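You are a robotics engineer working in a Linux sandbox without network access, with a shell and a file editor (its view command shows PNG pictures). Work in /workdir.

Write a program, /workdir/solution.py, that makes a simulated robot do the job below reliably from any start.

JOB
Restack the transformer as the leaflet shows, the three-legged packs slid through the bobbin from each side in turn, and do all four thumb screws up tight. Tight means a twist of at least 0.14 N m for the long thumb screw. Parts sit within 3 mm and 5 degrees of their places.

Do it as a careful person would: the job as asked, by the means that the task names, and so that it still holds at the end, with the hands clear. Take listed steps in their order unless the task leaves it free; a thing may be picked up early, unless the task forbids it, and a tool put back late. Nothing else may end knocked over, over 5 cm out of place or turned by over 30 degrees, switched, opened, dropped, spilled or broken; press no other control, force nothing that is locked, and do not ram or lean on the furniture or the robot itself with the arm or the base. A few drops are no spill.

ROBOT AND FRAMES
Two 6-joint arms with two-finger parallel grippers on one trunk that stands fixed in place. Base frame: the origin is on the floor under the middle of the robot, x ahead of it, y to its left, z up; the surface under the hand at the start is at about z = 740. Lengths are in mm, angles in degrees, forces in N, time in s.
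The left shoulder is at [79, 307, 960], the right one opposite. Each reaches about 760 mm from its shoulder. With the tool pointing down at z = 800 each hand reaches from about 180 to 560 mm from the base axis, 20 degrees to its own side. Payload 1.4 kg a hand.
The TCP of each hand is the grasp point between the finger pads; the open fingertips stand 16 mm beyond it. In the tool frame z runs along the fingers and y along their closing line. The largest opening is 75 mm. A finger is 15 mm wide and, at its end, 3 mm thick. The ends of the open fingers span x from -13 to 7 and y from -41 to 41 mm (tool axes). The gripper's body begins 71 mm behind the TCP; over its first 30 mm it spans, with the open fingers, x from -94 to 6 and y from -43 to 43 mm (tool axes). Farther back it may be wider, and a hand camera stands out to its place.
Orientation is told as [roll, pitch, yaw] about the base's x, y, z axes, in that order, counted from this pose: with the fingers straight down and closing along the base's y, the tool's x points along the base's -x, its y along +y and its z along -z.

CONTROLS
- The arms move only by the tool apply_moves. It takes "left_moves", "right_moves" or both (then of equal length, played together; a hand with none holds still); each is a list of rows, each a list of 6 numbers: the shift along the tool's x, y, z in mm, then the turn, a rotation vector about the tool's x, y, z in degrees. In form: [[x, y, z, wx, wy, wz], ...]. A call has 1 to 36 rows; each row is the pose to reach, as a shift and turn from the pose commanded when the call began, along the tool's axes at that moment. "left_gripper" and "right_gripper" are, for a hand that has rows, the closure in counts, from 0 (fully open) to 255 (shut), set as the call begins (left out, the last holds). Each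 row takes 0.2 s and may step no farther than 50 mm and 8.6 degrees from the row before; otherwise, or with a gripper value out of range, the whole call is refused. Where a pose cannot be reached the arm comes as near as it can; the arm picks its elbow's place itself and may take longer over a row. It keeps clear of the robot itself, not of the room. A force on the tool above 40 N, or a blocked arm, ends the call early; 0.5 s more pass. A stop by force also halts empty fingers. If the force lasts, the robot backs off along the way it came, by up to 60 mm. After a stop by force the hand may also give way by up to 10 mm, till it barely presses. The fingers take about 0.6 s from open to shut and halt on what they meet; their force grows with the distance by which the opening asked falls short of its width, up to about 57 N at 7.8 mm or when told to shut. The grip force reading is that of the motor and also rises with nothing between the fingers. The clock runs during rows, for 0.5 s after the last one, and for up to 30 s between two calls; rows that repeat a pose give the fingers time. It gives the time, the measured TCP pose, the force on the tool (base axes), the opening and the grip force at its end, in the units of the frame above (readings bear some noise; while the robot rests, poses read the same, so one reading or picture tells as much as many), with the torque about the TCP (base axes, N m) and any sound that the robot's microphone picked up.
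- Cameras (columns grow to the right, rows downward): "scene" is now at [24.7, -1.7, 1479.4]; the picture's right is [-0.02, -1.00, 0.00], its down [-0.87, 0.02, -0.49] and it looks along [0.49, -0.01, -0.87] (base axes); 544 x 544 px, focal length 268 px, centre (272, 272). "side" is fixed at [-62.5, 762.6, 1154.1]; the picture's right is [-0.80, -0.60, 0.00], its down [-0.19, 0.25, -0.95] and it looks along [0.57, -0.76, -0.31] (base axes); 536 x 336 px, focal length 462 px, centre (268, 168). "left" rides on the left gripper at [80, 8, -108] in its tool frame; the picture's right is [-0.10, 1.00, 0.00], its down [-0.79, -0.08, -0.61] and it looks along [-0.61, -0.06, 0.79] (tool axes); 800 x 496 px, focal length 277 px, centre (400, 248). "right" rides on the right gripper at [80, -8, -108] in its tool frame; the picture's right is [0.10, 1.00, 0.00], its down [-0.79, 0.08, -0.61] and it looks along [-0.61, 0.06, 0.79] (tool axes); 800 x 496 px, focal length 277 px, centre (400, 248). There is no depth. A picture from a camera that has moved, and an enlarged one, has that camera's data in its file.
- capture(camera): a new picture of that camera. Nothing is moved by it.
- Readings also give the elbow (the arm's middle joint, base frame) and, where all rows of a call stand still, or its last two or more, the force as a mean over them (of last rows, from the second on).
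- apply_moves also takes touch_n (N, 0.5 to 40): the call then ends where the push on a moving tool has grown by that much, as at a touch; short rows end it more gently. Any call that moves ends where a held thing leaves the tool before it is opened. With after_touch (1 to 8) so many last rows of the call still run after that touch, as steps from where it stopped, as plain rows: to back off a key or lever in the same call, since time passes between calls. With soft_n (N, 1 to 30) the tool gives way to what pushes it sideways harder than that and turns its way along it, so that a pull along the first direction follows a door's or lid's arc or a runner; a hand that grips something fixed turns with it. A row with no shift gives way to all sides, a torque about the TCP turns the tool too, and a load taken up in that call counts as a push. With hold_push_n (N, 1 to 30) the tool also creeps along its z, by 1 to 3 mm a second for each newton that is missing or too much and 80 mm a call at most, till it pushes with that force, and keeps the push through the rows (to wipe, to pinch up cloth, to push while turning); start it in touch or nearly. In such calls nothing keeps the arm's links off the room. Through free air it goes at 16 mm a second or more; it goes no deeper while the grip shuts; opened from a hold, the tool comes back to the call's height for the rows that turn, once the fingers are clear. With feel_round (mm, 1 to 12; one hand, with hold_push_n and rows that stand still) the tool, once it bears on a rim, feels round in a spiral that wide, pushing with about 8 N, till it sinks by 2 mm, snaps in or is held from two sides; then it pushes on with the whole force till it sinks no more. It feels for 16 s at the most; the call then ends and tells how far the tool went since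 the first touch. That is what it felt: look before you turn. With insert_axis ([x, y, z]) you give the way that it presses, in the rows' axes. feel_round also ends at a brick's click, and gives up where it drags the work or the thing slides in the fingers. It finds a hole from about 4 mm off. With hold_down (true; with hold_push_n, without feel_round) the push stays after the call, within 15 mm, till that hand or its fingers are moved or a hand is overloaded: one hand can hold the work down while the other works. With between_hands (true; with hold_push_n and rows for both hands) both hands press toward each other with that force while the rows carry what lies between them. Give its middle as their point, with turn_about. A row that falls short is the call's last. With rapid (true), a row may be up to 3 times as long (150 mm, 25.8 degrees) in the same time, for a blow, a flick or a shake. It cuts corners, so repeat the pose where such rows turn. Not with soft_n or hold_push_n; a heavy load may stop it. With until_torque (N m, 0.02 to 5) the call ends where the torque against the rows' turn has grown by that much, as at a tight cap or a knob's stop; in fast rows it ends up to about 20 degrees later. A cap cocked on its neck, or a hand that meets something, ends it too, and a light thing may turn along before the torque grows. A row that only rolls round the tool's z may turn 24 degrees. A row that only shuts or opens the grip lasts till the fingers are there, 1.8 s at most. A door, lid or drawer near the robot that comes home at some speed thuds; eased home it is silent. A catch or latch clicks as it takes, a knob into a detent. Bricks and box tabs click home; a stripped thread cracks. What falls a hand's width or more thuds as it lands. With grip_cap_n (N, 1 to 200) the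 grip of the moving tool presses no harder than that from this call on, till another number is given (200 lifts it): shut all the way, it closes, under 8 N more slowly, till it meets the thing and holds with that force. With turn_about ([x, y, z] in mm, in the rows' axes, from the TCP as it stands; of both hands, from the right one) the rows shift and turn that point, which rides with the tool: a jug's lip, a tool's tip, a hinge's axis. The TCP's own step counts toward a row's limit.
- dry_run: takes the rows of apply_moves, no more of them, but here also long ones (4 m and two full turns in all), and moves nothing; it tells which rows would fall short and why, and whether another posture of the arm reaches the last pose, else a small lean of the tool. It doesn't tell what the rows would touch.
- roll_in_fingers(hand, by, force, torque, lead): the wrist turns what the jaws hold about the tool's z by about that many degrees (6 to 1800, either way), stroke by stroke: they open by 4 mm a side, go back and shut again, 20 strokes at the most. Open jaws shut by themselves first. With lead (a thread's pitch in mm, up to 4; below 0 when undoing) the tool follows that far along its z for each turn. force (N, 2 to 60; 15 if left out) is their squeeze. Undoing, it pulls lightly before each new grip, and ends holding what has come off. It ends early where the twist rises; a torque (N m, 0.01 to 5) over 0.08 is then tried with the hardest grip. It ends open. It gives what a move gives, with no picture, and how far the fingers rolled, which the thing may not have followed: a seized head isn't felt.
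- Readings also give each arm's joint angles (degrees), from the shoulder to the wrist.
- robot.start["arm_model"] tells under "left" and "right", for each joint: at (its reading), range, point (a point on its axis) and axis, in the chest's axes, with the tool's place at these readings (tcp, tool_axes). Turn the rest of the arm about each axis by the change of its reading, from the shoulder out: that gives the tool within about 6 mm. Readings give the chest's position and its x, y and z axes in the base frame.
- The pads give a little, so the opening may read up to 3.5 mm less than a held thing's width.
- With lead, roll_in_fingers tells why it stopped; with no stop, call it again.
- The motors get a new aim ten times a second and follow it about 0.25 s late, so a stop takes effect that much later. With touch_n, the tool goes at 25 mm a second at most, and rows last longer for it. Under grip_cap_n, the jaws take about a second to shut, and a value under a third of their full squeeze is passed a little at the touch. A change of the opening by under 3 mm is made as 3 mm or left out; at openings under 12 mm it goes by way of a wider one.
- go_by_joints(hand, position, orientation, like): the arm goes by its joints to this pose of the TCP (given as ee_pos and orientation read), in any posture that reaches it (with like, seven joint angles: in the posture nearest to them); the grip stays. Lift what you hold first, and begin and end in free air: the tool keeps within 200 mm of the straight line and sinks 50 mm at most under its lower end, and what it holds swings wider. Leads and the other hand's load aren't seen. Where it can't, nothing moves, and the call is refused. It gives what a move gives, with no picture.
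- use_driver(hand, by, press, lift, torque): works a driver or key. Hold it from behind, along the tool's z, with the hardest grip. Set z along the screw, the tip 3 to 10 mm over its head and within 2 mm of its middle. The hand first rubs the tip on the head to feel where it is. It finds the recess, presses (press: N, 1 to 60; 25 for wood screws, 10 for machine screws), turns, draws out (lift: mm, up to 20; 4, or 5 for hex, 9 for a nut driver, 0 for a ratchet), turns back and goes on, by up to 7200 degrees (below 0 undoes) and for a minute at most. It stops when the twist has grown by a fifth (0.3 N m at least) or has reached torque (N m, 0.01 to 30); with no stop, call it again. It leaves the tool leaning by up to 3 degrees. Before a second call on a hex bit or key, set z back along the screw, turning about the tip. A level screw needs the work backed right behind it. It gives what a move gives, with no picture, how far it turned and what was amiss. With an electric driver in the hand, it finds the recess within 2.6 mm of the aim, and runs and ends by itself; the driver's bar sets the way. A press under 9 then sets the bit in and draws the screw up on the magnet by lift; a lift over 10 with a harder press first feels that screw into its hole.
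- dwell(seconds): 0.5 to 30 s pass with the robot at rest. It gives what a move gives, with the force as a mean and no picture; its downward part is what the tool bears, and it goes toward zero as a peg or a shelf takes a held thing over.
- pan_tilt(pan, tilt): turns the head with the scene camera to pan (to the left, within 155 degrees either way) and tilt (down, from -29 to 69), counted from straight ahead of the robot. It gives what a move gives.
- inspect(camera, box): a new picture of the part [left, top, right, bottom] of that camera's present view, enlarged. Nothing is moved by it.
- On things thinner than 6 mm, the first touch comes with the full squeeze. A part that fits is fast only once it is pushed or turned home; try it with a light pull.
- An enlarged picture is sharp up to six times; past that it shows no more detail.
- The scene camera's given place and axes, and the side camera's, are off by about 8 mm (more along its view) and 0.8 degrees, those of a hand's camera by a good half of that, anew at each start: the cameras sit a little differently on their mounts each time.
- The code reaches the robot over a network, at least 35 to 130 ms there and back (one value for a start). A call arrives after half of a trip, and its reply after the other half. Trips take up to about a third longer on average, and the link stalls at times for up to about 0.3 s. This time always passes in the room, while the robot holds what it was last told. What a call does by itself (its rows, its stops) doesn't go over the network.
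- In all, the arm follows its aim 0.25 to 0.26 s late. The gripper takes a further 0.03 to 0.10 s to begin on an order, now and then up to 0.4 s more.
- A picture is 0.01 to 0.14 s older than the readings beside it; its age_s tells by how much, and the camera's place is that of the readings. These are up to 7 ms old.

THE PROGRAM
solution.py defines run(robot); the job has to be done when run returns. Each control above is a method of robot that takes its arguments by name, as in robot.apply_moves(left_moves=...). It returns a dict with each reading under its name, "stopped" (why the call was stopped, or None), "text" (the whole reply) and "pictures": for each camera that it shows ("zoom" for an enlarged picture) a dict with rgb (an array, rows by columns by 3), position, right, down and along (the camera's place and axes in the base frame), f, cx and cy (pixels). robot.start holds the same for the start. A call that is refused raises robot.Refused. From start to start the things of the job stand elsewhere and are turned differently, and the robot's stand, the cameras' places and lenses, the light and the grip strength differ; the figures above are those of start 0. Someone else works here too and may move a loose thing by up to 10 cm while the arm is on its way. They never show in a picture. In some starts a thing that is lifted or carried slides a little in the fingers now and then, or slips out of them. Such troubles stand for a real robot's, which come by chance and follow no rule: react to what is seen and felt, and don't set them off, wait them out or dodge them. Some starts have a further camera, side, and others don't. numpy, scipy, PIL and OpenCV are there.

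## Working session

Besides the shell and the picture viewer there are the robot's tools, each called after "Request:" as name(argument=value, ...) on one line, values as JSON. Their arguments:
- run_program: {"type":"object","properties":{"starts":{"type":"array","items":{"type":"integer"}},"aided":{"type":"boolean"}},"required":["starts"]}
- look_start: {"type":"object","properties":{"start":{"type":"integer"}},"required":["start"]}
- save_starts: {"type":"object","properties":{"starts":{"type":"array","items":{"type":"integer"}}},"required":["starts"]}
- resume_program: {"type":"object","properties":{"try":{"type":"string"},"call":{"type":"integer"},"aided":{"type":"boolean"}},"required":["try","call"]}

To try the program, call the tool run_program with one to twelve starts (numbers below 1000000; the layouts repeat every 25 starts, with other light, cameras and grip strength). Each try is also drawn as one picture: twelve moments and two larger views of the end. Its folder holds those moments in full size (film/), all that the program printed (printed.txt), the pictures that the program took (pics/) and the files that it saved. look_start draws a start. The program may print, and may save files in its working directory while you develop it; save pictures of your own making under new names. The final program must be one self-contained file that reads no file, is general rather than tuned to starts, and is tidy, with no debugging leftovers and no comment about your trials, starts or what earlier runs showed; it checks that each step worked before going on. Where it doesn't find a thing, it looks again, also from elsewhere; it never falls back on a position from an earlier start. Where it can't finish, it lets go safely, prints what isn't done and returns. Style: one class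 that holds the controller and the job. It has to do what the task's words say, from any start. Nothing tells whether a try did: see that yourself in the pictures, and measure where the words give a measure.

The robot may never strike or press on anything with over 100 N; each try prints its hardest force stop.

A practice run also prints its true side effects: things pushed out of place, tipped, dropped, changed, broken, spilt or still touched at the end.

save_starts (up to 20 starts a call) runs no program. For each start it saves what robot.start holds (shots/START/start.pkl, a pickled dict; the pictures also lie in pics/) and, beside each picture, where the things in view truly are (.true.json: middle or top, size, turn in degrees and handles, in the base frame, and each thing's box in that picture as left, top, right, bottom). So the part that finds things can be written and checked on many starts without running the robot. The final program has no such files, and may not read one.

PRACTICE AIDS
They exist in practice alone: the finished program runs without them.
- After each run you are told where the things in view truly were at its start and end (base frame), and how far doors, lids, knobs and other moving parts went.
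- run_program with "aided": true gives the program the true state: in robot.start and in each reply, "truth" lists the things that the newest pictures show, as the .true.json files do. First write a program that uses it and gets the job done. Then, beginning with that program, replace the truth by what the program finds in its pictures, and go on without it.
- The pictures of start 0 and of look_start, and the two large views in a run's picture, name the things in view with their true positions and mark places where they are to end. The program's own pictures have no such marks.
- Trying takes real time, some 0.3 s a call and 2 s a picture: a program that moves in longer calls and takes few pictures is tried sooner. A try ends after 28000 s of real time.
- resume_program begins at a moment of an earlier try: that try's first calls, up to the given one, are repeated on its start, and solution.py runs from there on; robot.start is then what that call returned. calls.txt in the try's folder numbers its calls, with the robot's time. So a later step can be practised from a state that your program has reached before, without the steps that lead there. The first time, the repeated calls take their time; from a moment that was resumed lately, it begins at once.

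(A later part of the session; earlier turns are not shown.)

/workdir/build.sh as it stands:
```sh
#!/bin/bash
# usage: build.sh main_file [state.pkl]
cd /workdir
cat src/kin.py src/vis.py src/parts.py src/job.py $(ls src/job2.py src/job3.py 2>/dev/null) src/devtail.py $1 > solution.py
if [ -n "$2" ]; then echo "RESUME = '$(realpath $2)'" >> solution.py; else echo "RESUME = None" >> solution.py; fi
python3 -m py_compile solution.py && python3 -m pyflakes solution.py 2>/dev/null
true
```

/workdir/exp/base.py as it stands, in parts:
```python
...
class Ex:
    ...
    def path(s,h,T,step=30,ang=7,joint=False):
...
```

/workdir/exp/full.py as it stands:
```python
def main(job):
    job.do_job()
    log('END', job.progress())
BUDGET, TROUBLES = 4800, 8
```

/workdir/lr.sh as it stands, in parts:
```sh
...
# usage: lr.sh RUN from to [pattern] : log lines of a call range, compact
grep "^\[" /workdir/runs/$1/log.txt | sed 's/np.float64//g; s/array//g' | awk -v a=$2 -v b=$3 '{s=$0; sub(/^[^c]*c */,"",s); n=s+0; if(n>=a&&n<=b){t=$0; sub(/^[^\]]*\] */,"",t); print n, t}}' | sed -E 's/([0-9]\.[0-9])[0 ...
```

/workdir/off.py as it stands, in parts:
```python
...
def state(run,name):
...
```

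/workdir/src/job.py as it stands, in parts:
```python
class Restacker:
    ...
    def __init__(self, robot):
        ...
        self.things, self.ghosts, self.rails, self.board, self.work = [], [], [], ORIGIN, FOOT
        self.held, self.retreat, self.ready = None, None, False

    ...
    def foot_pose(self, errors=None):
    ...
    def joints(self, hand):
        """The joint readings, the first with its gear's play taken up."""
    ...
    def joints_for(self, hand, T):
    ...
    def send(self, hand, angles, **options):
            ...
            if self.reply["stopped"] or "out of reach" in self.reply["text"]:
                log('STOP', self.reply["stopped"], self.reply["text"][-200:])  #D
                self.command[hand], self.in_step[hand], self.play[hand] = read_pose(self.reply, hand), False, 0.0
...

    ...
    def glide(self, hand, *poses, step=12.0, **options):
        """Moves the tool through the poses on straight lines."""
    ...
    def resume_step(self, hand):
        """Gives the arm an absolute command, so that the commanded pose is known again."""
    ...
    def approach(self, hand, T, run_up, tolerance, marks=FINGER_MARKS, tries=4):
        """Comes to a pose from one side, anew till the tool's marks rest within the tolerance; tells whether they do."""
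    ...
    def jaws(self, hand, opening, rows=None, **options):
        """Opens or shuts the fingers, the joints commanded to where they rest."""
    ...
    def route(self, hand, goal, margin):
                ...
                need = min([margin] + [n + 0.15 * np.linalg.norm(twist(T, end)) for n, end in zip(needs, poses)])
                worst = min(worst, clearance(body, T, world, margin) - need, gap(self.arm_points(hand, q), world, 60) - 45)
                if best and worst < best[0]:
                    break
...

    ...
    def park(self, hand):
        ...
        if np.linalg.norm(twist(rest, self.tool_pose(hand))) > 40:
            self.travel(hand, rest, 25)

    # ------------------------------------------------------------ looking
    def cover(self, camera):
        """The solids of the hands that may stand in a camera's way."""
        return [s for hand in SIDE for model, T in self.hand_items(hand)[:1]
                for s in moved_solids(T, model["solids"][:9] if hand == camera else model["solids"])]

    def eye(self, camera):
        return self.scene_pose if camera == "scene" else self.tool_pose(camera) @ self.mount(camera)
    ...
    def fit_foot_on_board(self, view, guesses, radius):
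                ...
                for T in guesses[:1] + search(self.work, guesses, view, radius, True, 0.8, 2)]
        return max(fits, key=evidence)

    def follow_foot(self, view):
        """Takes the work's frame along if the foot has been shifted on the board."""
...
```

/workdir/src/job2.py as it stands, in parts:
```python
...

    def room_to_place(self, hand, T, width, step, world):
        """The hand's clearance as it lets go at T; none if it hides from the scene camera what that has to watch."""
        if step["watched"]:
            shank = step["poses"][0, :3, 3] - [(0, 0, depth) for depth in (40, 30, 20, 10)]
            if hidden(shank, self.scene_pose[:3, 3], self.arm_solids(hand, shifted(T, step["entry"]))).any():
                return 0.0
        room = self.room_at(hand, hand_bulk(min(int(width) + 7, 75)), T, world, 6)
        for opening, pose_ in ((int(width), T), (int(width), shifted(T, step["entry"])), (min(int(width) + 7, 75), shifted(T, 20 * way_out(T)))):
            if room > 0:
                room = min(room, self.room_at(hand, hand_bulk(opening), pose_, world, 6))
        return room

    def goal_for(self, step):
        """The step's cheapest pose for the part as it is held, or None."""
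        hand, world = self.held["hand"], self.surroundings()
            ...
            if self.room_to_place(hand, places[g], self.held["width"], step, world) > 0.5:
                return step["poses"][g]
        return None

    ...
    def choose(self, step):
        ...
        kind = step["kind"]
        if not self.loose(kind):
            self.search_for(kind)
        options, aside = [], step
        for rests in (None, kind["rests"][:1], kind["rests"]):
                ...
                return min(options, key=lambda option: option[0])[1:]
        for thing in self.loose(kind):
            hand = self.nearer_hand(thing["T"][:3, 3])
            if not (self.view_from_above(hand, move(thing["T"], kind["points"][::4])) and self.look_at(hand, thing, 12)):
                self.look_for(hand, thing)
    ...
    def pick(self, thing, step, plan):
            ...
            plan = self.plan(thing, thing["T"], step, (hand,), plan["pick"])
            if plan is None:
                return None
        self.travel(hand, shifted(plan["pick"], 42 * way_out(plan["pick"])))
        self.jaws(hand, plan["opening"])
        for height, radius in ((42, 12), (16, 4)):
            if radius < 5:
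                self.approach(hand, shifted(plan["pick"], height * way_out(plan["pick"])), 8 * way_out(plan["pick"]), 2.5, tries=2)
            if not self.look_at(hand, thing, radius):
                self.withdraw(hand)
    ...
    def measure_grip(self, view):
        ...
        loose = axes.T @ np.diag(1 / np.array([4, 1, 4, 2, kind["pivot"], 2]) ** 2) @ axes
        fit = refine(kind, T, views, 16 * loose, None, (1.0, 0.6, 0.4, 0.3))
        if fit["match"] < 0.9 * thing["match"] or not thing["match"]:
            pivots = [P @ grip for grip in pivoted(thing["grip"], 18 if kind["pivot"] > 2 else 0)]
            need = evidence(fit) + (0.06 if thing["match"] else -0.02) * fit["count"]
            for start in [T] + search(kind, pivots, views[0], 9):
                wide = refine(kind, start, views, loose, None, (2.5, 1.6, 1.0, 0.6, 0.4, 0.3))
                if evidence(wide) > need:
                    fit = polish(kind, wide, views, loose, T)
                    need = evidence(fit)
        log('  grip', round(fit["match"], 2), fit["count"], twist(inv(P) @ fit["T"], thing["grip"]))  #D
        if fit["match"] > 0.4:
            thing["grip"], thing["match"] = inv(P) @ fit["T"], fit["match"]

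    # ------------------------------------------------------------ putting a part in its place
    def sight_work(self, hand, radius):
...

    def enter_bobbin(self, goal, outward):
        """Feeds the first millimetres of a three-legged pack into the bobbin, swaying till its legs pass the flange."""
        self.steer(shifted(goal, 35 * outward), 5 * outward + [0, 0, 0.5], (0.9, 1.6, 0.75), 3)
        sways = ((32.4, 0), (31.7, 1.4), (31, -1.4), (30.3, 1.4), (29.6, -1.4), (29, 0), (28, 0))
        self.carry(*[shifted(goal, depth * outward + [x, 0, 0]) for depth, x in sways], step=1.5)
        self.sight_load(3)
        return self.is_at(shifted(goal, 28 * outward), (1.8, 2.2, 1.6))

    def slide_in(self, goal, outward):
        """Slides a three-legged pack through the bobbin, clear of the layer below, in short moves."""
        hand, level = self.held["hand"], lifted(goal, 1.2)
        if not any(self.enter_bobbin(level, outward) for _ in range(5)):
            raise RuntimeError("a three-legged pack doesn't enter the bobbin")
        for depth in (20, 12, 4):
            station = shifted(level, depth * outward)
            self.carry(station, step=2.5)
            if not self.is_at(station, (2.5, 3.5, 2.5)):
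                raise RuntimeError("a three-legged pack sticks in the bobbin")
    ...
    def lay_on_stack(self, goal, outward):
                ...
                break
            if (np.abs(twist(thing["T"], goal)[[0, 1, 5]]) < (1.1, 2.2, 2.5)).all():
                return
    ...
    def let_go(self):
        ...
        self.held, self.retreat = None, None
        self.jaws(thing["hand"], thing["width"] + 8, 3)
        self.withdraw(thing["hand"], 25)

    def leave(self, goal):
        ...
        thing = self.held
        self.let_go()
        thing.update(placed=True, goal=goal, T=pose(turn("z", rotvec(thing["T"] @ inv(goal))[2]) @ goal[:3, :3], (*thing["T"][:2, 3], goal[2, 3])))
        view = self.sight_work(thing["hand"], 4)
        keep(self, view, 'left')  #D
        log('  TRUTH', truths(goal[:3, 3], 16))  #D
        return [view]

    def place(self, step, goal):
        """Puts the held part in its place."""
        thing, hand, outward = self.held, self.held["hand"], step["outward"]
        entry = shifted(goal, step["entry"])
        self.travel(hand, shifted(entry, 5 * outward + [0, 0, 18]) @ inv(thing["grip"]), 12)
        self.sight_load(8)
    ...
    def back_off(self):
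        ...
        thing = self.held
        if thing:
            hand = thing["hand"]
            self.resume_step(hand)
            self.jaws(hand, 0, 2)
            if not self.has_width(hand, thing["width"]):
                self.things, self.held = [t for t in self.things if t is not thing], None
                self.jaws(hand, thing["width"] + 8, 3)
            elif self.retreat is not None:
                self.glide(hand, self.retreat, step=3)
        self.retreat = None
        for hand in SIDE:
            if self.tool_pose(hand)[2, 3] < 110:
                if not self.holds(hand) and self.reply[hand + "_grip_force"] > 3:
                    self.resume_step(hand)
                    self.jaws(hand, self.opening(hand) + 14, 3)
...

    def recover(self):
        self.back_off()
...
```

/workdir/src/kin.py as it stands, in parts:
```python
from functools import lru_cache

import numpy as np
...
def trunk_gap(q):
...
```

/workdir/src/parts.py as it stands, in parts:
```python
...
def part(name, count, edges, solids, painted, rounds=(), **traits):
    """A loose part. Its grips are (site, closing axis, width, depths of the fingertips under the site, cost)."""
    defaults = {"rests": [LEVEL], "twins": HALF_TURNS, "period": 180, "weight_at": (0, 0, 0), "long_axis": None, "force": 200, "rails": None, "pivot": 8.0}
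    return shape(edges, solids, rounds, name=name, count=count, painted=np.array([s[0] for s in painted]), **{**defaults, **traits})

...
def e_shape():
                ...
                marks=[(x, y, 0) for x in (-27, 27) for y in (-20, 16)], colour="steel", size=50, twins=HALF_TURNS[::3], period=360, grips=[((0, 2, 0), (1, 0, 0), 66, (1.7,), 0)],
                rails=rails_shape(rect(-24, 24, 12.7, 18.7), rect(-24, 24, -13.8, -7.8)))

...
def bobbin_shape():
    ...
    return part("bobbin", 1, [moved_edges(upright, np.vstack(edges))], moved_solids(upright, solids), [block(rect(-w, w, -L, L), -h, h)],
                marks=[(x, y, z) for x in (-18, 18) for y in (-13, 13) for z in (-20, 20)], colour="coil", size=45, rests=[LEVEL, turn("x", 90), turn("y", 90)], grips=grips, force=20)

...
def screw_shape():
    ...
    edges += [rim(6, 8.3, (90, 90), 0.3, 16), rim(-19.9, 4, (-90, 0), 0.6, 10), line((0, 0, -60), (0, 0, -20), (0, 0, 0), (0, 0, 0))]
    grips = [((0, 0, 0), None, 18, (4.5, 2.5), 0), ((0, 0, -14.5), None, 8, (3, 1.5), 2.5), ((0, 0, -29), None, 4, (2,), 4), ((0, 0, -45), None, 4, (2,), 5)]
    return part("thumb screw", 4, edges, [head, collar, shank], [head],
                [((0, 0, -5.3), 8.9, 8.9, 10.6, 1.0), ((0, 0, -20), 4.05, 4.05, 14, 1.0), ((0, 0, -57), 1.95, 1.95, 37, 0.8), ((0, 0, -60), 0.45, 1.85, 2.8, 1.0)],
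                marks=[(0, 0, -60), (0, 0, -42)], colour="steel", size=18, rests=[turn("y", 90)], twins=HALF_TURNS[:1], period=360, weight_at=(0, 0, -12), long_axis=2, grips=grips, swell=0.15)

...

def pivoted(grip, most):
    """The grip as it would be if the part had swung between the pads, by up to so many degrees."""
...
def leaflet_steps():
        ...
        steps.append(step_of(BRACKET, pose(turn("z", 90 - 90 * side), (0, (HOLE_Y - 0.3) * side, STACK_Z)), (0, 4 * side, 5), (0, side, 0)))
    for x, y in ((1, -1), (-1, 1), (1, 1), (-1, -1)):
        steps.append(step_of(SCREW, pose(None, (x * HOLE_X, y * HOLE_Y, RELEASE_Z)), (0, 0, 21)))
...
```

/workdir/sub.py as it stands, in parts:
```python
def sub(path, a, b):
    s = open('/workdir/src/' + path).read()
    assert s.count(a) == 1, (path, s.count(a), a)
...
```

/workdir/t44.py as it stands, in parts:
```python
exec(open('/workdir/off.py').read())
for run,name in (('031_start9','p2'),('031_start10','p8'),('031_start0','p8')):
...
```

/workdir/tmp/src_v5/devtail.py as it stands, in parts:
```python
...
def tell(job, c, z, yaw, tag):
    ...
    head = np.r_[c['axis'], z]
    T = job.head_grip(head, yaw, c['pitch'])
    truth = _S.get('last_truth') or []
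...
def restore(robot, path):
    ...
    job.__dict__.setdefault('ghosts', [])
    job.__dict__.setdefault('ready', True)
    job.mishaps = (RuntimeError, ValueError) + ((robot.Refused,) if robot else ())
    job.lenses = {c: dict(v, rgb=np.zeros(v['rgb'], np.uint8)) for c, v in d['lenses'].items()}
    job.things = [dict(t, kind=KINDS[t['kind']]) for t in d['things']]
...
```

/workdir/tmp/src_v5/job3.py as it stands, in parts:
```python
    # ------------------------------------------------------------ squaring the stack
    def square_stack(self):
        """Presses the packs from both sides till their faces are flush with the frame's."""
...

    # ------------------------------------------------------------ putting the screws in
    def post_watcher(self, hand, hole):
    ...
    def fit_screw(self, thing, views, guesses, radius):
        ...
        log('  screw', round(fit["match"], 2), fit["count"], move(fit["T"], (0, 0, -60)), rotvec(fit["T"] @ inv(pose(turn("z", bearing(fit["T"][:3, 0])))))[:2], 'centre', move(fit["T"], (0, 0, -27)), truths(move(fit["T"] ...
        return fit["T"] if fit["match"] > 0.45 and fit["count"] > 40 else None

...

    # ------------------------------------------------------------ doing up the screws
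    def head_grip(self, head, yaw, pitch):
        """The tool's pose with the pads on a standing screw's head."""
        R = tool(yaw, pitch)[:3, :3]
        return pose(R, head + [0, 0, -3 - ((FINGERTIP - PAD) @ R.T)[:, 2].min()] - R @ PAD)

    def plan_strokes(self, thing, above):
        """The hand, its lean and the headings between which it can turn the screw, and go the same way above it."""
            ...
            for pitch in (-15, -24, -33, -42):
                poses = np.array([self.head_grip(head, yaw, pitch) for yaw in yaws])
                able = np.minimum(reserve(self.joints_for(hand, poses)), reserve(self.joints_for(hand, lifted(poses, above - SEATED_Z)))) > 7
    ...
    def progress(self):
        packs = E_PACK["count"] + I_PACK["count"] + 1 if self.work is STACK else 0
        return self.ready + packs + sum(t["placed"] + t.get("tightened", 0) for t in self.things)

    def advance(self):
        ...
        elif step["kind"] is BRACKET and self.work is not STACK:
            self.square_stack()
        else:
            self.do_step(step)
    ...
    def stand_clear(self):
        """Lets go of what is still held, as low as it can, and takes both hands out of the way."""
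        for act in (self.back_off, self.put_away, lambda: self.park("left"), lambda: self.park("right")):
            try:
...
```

```bash
cd /workdir && cp -r src tmp/src_v6 && cat > /tmp/e1.py <<'EOF'
import sys; sys.path.insert(0,'/workdir')
from sub import *
# C: keep off the trunk on the way
sub('job.py', "gap(self.arm_points(hand, q), world, 60) - 45)\n                if best", "gap(self.arm_points(hand, q), world, 60) - 45, trunk_gap(q) - 10)\n                if best")
sub('job.py', """log('STOP', self.reply["stopped"], self.reply["text"][-200:])  #D""", """log('STOP', self.reply["stopped"], self.reply["text"][:300].replace('\\n', ' | '), np.round(self.joints(hand)))  #D""")
sub('job.py', "self.held, self.retreat, self.ready = None, None, False", "self.held, self.retreat, self.ready, self.flush = None, None, False, False")
# J: parking
sub('job.py', """            self.travel(hand, rest, 25)
""", """            self.travel(hand, rest, 25)

    def park_both(self):
        \"\"\"Parks the hands; one that has no free way goes after the other.\"\"\"
        with suppress(RuntimeError):
            self.park("left")
        self.park("right")
        self.park("left")
""")
sub('kin.py', "from functools import lru_cache\n", "from contextlib import suppress\nfrom functools import lru_cache\n")
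sub('job.py', """        for hand in SIDE:
            self.park(hand)
        view = self.overview()
        self.follow_foot(view)""", """        self.park_both()
        view = self.overview()
        self.follow_foot(view)""")
sub('job.py', """        for hand in SIDE:
            self.park(hand)
        if not self.rails:""", """        self.park_both()
        if not self.rails:""")
# scene fit: the first guess wins unless another is clearly better
sub('job.py', """        return max(fits, key=evidence)

    def follow_foot""", """        return max(fits, key=lambda fit: evidence(fit) - min(15, 4 * np.linalg.norm(fit["T"][:3, 3] - guesses[0][:3, 3])))

    def follow_foot""")
# H
sub('parts.py', "None, 18, (4.5, 2.5), 0)", "None, 18, (5.5, 3.5), 0)")
# D
sub('parts.py', """rails=rails_shape(rect(-24, 24, 12.7, 18.7), rect(-24, 24, -13.8, -7.8)))""", """rails=rails_shape(rect(-24, 24, 12.7, 18.7), rect(-24, 24, -13.8, -7.8)), pivot=3.0)""")
sub('parts.py', "grips=grips, force=20)", "grips=grips, force=20, pivot=3.0)")
between_marks('job2.py', """        fit = refine(kind, T, views, 16 * loose, None""", """        log('  grip', round(fit["match"]""", '''        fit = refine(kind, T, views, 16 * loose, None, (1.0, 0.6, 0.4, 0.3))

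        def worth(item):
            return evidence(item) - 1.5 * twist(item["T"], T) @ loose @ twist(item["T"], T)

        if fit["match"] < 0.9 * thing["match"] or not thing["match"]:
            pivots = [P @ grip for grip in pivoted(thing["grip"], 18 if kind["pivot"] > 4 else 0)]
            need = worth(fit) + (0.06 if thing["match"] else -0.02) * fit["count"]
            for start in [T] + search(kind, pivots, views[0], 9):
                wide = refine(kind, start, views, loose, None, (2.5, 1.6, 1.0, 0.6, 0.4, 0.3))
                if worth(wide) > need:
                    fit = max(wide, polish(kind, wide, views, loose, T), key=worth)
                    need = worth(fit)
''')
# B rest
sub('job2.py', """        for thing in self.loose(kind):
            hand = self.nearer_hand(thing["T"][:3, 3])
            if not (self.view_from_above(hand, move(thing["T"], kind["points"][::4])) and self.look_at(hand, thing, 12)):""",
"""        for thing in [t for t in self.things if not t["placed"] and (t["kind"] is kind or np.linalg.norm(t["T"][:2, 3]) < 95)]:
            hand = self.nearer_hand(thing["T"][:3, 3])
            if not (self.view_from_above(hand, move(thing["T"], thing["kind"]["points"][::4])) and self.look_at(hand, thing, 12)):""")
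sub('job2.py', """        if not self.loose(kind):
            raise RuntimeError("a %s is nowhere""", """        if not self.loose(kind):
            self.ghosts = []
            raise RuntimeError("a %s is nowhere""")
# E
between_marks('job2.py', "    def enter_bobbin", "        for depth in (20, 12, 4):", '''    def enter_bobbin(self, goal, outward):
        """Feeds the first millimetres of a three-legged pack into the bobbin, swaying till its legs pass the flange; the arm sinks as it sways."""
        sways, rise = ((32.4, 0), (31.7, 1.4), (31, -1.4), (30.3, 1.4), (29.6, -1.4), (29, 0), (28, 0)), 0.8
        for _ in range(5):
            self.steer(shifted(goal, 35 * outward), 5 * outward + [0, 0, 0.5], (0.9, 1.6, 0.75), 3)
            self.carry(*[shifted(goal, depth * outward + [x, 0, rise]) for depth, x in sways], step=1.5)
            self.sight_load(3)
            if self.is_at(shifted(goal, 28 * outward), (1.8, 2.2, 1.6)):
                return
            rise = np.clip(rise + 0.7 * (goal - self.pose_of(self.held))[2, 3], -0.8, 2.2)
        raise RuntimeError("a three-legged pack doesn't enter the bobbin")

    def slide_in(self, goal, outward):
        """Slides a three-legged pack through the bobbin, clear of the layer below, in short moves."""
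        hand, level = self.held["hand"], lifted(goal, 2.5 if goal[2, 3] < STACK_Z - LAYER else 1.2)
        self.enter_bobbin(level, outward)
''')
sub('job2.py', "if not self.is_at(station, (2.5, 3.5, 2.5)):", "if not self.is_at(station, (2.5, 3.5, 3.2)):")
# I: the brackets' ends are squared afterwards
sub('job2.py', """< (1.1, 2.2, 2.5)).all():""", """< (2.2 if thing["kind"] is BRACKET else 1.4, 2.2, 2.5)).all():""")
# G
between_marks('job2.py', "    def room_to_place", "    def goal_for", '''    def room_to_place(self, hand, T, width, step, world):
        """The hand's clearance, beyond what the step needs, as it lets go at T; none if it hides from the scene camera what that has to watch."""
        if step["watched"]:
            shank = step["poses"][0, :3, 3] - [(0, 0, depth) for depth in (40, 30, 20, 10)]
            if hidden(shank, self.scene_pose[:3, 3], self.arm_solids(hand, shifted(T, step["entry"]))).any():
                return 0.0
        room, spare, wide = 6.0, 4.0 * step["watched"], min(int(width) + step["kind"]["release"] - 1, 75)
        for opening, at in ((wide, T), (int(width), T), (int(width), shifted(T, step["entry"])), (wide, shifted(T, 20 * way_out(T)))):
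            if room > 0:
                room = min(room, self.room_at(hand, hand_bulk(opening), at, world, 6 + spare) - spare)
        return room

''')
sub('parts.py', '"rails": None, "pivot": 8.0}', '"rails": None,\n                "pivot": 8.0, "release": 8}')
sub('parts.py', "long_axis=2, grips=grips, swell=0.15)", "long_axis=2, grips=grips, swell=0.15, release=14)")
sub('job2.py', """        self.jaws(thing["hand"], thing["width"] + 8, 3)
        self.withdraw(thing["hand"], 25)""", """        self.jaws(thing["hand"], thing["width"] + thing["kind"]["release"], 3)
        self.withdraw(thing["hand"], 25)""")
sub('parts.py', "for x, y in ((1, -1), (-1, 1), (1, 1), (-1, -1)):", "for x, y in ((1, -1), (1, 1), (-1, 1), (-1, -1)):")
sub('job2.py', """        if plan is None:
            thing["failures"] = thing.get("failures", 0) + 1
        elif move_ is not step:
            self.lay_down(move_)
        elif step["kind"] is SCREW:
            self.put_screw(plan["goal"])
        else:
            self.place(step, plan["goal"])""", """        if plan is None:
            thing["failures"] = thing.get("failures", 0) + 1
        elif move_ is not step:
            self.lay_down(move_)
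        elif step["kind"] is SCREW:
            self.put_screw(self.goal_for(step, plan["goal"]))
        else:
            self.place(step, self.goal_for(step, plan["goal"]))""")
sub('job2.py', """    def goal_for(self, step):
        \"\"\"The step's cheapest pose for the part as it is held, or None.\"\"\"""", """    def goal_for(self, step, otherwise=None):
        \"\"\"The step's cheapest pose for the part as it is held.\"\"\"""")
sub('job2.py', """                return step["poses"][g]
        return None""", """                return step["poses"][g]
        return otherwise""")
# J: laying down whatever the grip
sub('job2.py', """        if thing:
            thing["match"] = 0.0
            self.measure_grip(self.picture(thing["hand"], move(self.pose_of(thing), thing["kind"]["points"]), 15))
            self.lay_down(self.step_aside(thing, thing["kind"]["rests"]))
""", """        if thing:
            with suppress(RuntimeError):
                self.park(OTHER[thing["hand"]])
            thing["match"] = 0.0
            self.measure_grip(self.picture(thing["hand"], move(self.pose_of(thing), thing["kind"]["points"]), 15))
            aside = self.step_aside(thing, thing["kind"]["rests"])
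            if self.goal_for(aside) is None:
                upright = tool(0, -15) @ thing["grip"]
                aside = self.step_aside(thing, [upright[:3, :3], turn("z", 180) @ upright[:3, :3]])
            self.lay_down(aside)
""")
# F
between_marks('job3.py', "    def square_stack", "    # ------------------------------------------------------------ putting the screws in", '''    def squeeze(self, yaws, y, width):
        """Presses what lies on the frame from both sides till it is flush with the frame; gives the hand, which ends above it."""
        world, options = self.surroundings(), []
        for hand in SIDE:
            for yaw, pitch in [(yaw, pitch) for yaw in yaws for pitch in range(-48, 1, 8)]:
                T = self.head_grip(np.array([0, y, -1.0]), yaw, pitch)
                q = self.joints_for(hand, np.array([T, lifted(T, 62)]))
                if reserve(q).min() > 4 and self.room_at(hand, hand_bulk(75), T, world, 6) > 1.5:
                    options.append((strain(q).sum() + abs(pitch) / 40 + np.abs(q[1] - self.joints(hand)).max() / 200, hand, T))
        if not options:
            raise RuntimeError("no hand can square the stack")
        _, hand, T = min(options, key=lambda option: option[0])
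        log('SQUARE', hand, self.joints_for(hand, T).round(), twist(T, ORIGIN))  #D
        self.park(OTHER[hand])
        self.travel(hand, lifted(T, 62))
        self.jaws(hand, 75)
        for radius, tolerance in ((8, 1.5), (3, 0.8)):
            self.sight_work(hand, radius)
            self.approach(hand, lifted(T, 42), (0, 0, 6), tolerance, tries=3)
        self.approach(hand, T, (0, 0, 6), 0.7, tries=3)
        found = self.jaws(hand, 0, 8, grip_cap_n=25)
        log('  squeezed', found, self.reply[hand + "_grip_force"], truths([0, 0, 16], 36))  #D
        self.jaws(hand, 75, 3)
        self.glide(hand, lifted(T, 55), step=10)
        if found > width + 1.5:
            raise RuntimeError("the stack doesn't close up")
        return hand

    def close_stack(self):
        """Presses each straight pack and its three-legged one together; from then on the packs count as one body with the foot."""
        hand = self.squeeze((0,), 0, 55)
        self.things, self.work = [t for t in self.things if not t["kind"]["rails"]], STACK
        self.measure_placed(self.placed(BOBBIN)[0], [self.sight_work(hand, 5)])

    def square_ends(self):
        """Brings the ends of the packs and the brackets flush, so that their holes are in line."""
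        for bracket in self.placed(BRACKET):
            hand = self.squeeze((90, -90), 0.9 * bracket["goal"][1, 3], 66)
            bracket["T"][0, 3] *= 0.5
            self.measure_placed(bracket, [self.sight_work(hand, 5)], 3)
        self.flush = True

''')
sub('job3.py', """            self.square_stack()
""", """            self.close_stack()
        elif step["kind"] is SCREW and not self.flush:
            self.square_ends()
""")
sub('job3.py', "return self.ready + packs +", "return self.ready + self.flush + packs +")
sub('job3.py', '''    def head_grip(self, head, yaw, pitch):
        """The tool's pose with the pads on a standing screw's head."""
        R = tool(yaw, pitch)[:3, :3]
        return pose(R, head + [0, 0, -3 - ((FINGERTIP - PAD) @ R.T)[:, 2].min()] - R @ PAD)

''', '')
sub('parts.py', "def pivoted(grip, most):", '''def top_grip(site, yaw, pitch):
    """The tool's pose with the pads beside a site and the fingertips just under it."""
    R = tool(yaw, pitch)[:3, :3]
    return pose(R, site + [0, 0, -3 - ((FINGERTIP - PAD) @ R.T)[:, 2].min()] - R @ PAD)


def pivoted(grip, most):''')
for f in ('job3.py', 'devtail.py'):
    s = open('/workdir/src/' + f).read().replace('self.head_grip(', 'top_grip(').replace('job.head_grip(', 'top_grip(')
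    open('/workdir/src/' + f, 'w').write(s)
sub('devtail.py', "    job.__dict__.setdefault('ready', True)\n", "    job.__dict__.setdefault('ready', True)\n    job.__dict__.setdefault('flush', False)\n")
# L
between_marks('job3.py', """        self.let_go()
        views = self.two_views(OTHER[hand])""", "    # ------------------------------------------------------------ doing up the screws", '''        self.let_go()
        for _ in range(2):
            views = self.two_views(OTHER[hand])
            T = self.fit_screw(thing, views, [pose(None, (*goal[:2, 3], z)) for z in (60, 68, 76)], 8)
            for view in views:  #D
                keep(self, view, 'left')  #D
            if T is not None and np.linalg.norm(move(T, (0, 0, STACK_Z - T[2, 3]))[:2] - goal[:2, 3]) < 3:
                return thing.update(placed=True, goal=goal, T=pose(None, (*goal[:2, 3], T[2, 3])), tightened=0)
            self.park(hand)
        raise RuntimeError("a screw doesn't stand in its hole")

''')
sub('job3.py', 'if fit["match"] > 0.45 and fit["count"] > 40 else None', 'if fit["match"] > 0.42 and fit["count"] > 40 else None')
sub('job3.py', """        for act in (self.back_off, self.put_away, lambda: self.park("left"), lambda: self.park("right")):""", """        for act in (self.back_off, self.put_away, self.set_down, self.park_both):""")
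sub('job2.py', "    def recover(self):", '''    def set_down(self):
        """Lowers what is held till it touches something, and lets it go there."""
        thing = self.held
        if thing:
            points = move(self.pose_of(thing), thing["kind"]["points"])
            self.resume_step(thing["hand"])
            with suppress(RuntimeError):
                self.carry(lifted(self.pose_of(thing), (floor_height(points, self.board) - points[:, 2]).max()), step=4, touch_n=8)
            self.let_go()

    def recover(self):''')
EOF
python /tmp/e1.py && ./build.sh exp/full.py && sed -n '/def lay_on_stack/,/def let_go/p' src/job2.py | head -5; cat t44.py | head -30
```

```text
    def lay_on_stack(self, goal, outward):
        """Brings a straight pack or a bracket over its place and up to the bobbin's flange; sets it right if it is then seen askew."""
        thing, hand, near = self.held, self.held["hand"], shifted(goal, 0.6 * outward + [0, 0, 1.0])
        run_up, tolerance = 3 * outward + [0, 0, 2.5], (0.55, 1.0, 0.9)
        self.steer(near, run_up, tolerance, 3)
exec(open('/workdir/off.py').read())
for run,name in (('031_start9','p2'),('031_start10','p8'),('031_start0','p8')):
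    job=state(run,name); step=job.next_step()
    print(run, job.foot_pose()[:3,3])
    for t in job.things: 
        if not t['placed']: print('  ',t['kind']['name'],twist(t['T'],ORIGIN).round(1))
    for t in job.loose(step['kind']):
        picks,widths,costs=grip_options(t['kind'],t['T'],False); world=job.surroundings(without=t)
        for hand in SIDE:
            q=job.joints_for(hand,picks); able=reserve(q)>4
            pc=job.place_costs(hand,step['poses'][:,None]@(inv(t['T'])@picks),step)
            rooms=[job.room_at(hand,hand_bulk(72),P,world,6) for P in picks[able]]
            rp=[job.room_to_place(hand,step['poses'][g]@inv(t['T'])@picks[i],66,step,world) for g,i in np.argwhere(np.isfinite(pc)) if able[i]]
            print(t['T'][:2,3].round(),hand,able.sum(),np.isfinite(pc[:,able]).sum(),np.round(max(rooms,default=-99),1),np.round(max(rp,default=-99),1))
```

```bash
cd /workdir && sed -i 's/step=4, touch_n=8)/step=4, touch_n=15)/' src/job2.py && cat > t60.py <<'EOF'
exec(open('/workdir/off.py').read())
import time
log=lambda *a:None
job=state('031_start2','p13'); job.errors[:]=0; job.fix={h:ORIGIN for h in SIDE}
sp=job.foot_pose()@job.scene_pose
job.things=[t for t in job.things if t['placed']]
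for fx,fy in [(x,y) for x in (410,510) for y in (-70,30,130)]:
    job.foot_guess=pose(None,[fx,fy,774]); job.scene_pose=inv(job.foot_guess)@sp
    job.things=[t for t in job.things if t['kind'] is not SCREW]
    world=job.surroundings(); out=[]
    for y in (19.5,-19.5):
        o=[]
        for hand in SIDE:
            for yaw,pitch in [(a,b) for a in (90,-90) for b in range(-48,1,8)]:
                T=top_grip(np.array([0,y,-1.]),yaw,pitch); q=job.joints_for(hand,np.array([T,lifted(T,62)]))
                if reserve(q).min()>4:
                    r=job.room_at(hand,hand_bulk(75),T,world,6)
                    if r>1.5:o.append((round(strain(q).sum()+abs(pitch)/40,1),hand,yaw,pitch,round(r,1)))
        out.append((len(o),min(o) if o else None))
    print(fx,fy,out)
    line=[]
    for step in leaflet_steps()[-4:]:
        s={'kind':SCREW,'T':laid_down(SCREW,turn('y',90),(-100,150),job.board),'placed':False}
        job.things.append(s); t0=time.time()
        a=job.step_aside(s,SCREW['rests'][:1],step)
        line.append((len(a['poses'])//24,round(a['costs'].min(),1) if len(a['costs']) else None,round(time.time()-t0)))
        s.update(placed=True,T=pose(None,(*step['poses'][0,:2,3],59)))
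    print('   screws',line,flush=True)
EOF
timeout 550 python t60.py 2>&1 | sed 's/np.float64//g'
```

```text
410 -70 [(13, ((0.4), 'right', 90, -8, 4.5)), (12, ((0.2), 'right', 90, 0, 4.5))]
Traceback (most recent call last):
  File "/workdir/t60.py", line 25, in <module>
    a=job.step_aside(s,SCREW['rests'][:1],step)
  File "jobs", line 625, in step_aside
  File "jobs", line 576, in plan
  File "jobs", line 568, in at_pick
  File "jobs", line 568, in <genexpr>
  File "parts", line 121, in hand_bulk
  File "parts", line 111, in hand_shape
TypeError: 'list' object is not callable
```

```bash
cd /workdir && sed -i 's/line=\[\]/ln=[]/; s/line.append/ln.append/; s/screws.,line/screws'"'"',ln/' t60.py && timeout 570 python t60.py 2>&1 | sed 's/np.float64//g'
```

```text
410 -70 [(13, ((0.4), 'right', 90, -8, 4.5)), (12, ((0.2), 'right', 90, 0, 4.5))]
   screws [(24, (1.9), 6), (22, (1.9), 6), (23, (2.2), 6), (23, (2.2), 6)]
410 30 [(13, ((0.4), 'left', -90, -8, 4.5)), (14, ((0.6), 'left', -90, -16, 4.5))]
   screws [(22, (1.9), 6), (23, (1.9), 6), (22, (2.2), 6), (24, (2.2), 5)]
410 130 [(12, ((0.1), 'left', -90, 0, 4.5)), (12, ((0.2), 'left', -90, 0, 4.5))]
   screws [(23, (1.2), 5), (23, (1.2), 3), (24, (1.4), 3), (24, (1.5), 3)]
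510 -70 [(8, ((1.4), 'right', 90, -40, 4.4)), (10, ((1.2), 'right', 90, -32, 4.4))]
   screws [(24, (1.3), 3), (24, (1.4), 3), (24, (1.4), 3), (23, (1.3), 4)]
510 30 [(8, ((1.4), 'left', -90, -40, 4.4)), (8, ((1.5), 'left', -90, -48, 4.3))]
   screws [(24, (1.1), 2), (24, (1.3), 2), (24, (1.3), 3), (23, (1.4), 4)]
510 130 [(10, ((0.9), 'left', -90, -16, 4.5)), (10, ((1.1), 'left', -90, -24, 4.4))]
   screws [(24, (1.5), 3), (24, (1.5), 2), (24, (1.7), 3), (24, (1.5), 3)]
```

```bash
cd /workdir && sed -i 's/BUDGET, TROUBLES = 4800, 8/BUDGET, TROUBLES = 5700, 8/' exp/full.py && ./build.sh exp/full.py && cp -r src tmp/src_v7
```

```text
(no output)
```

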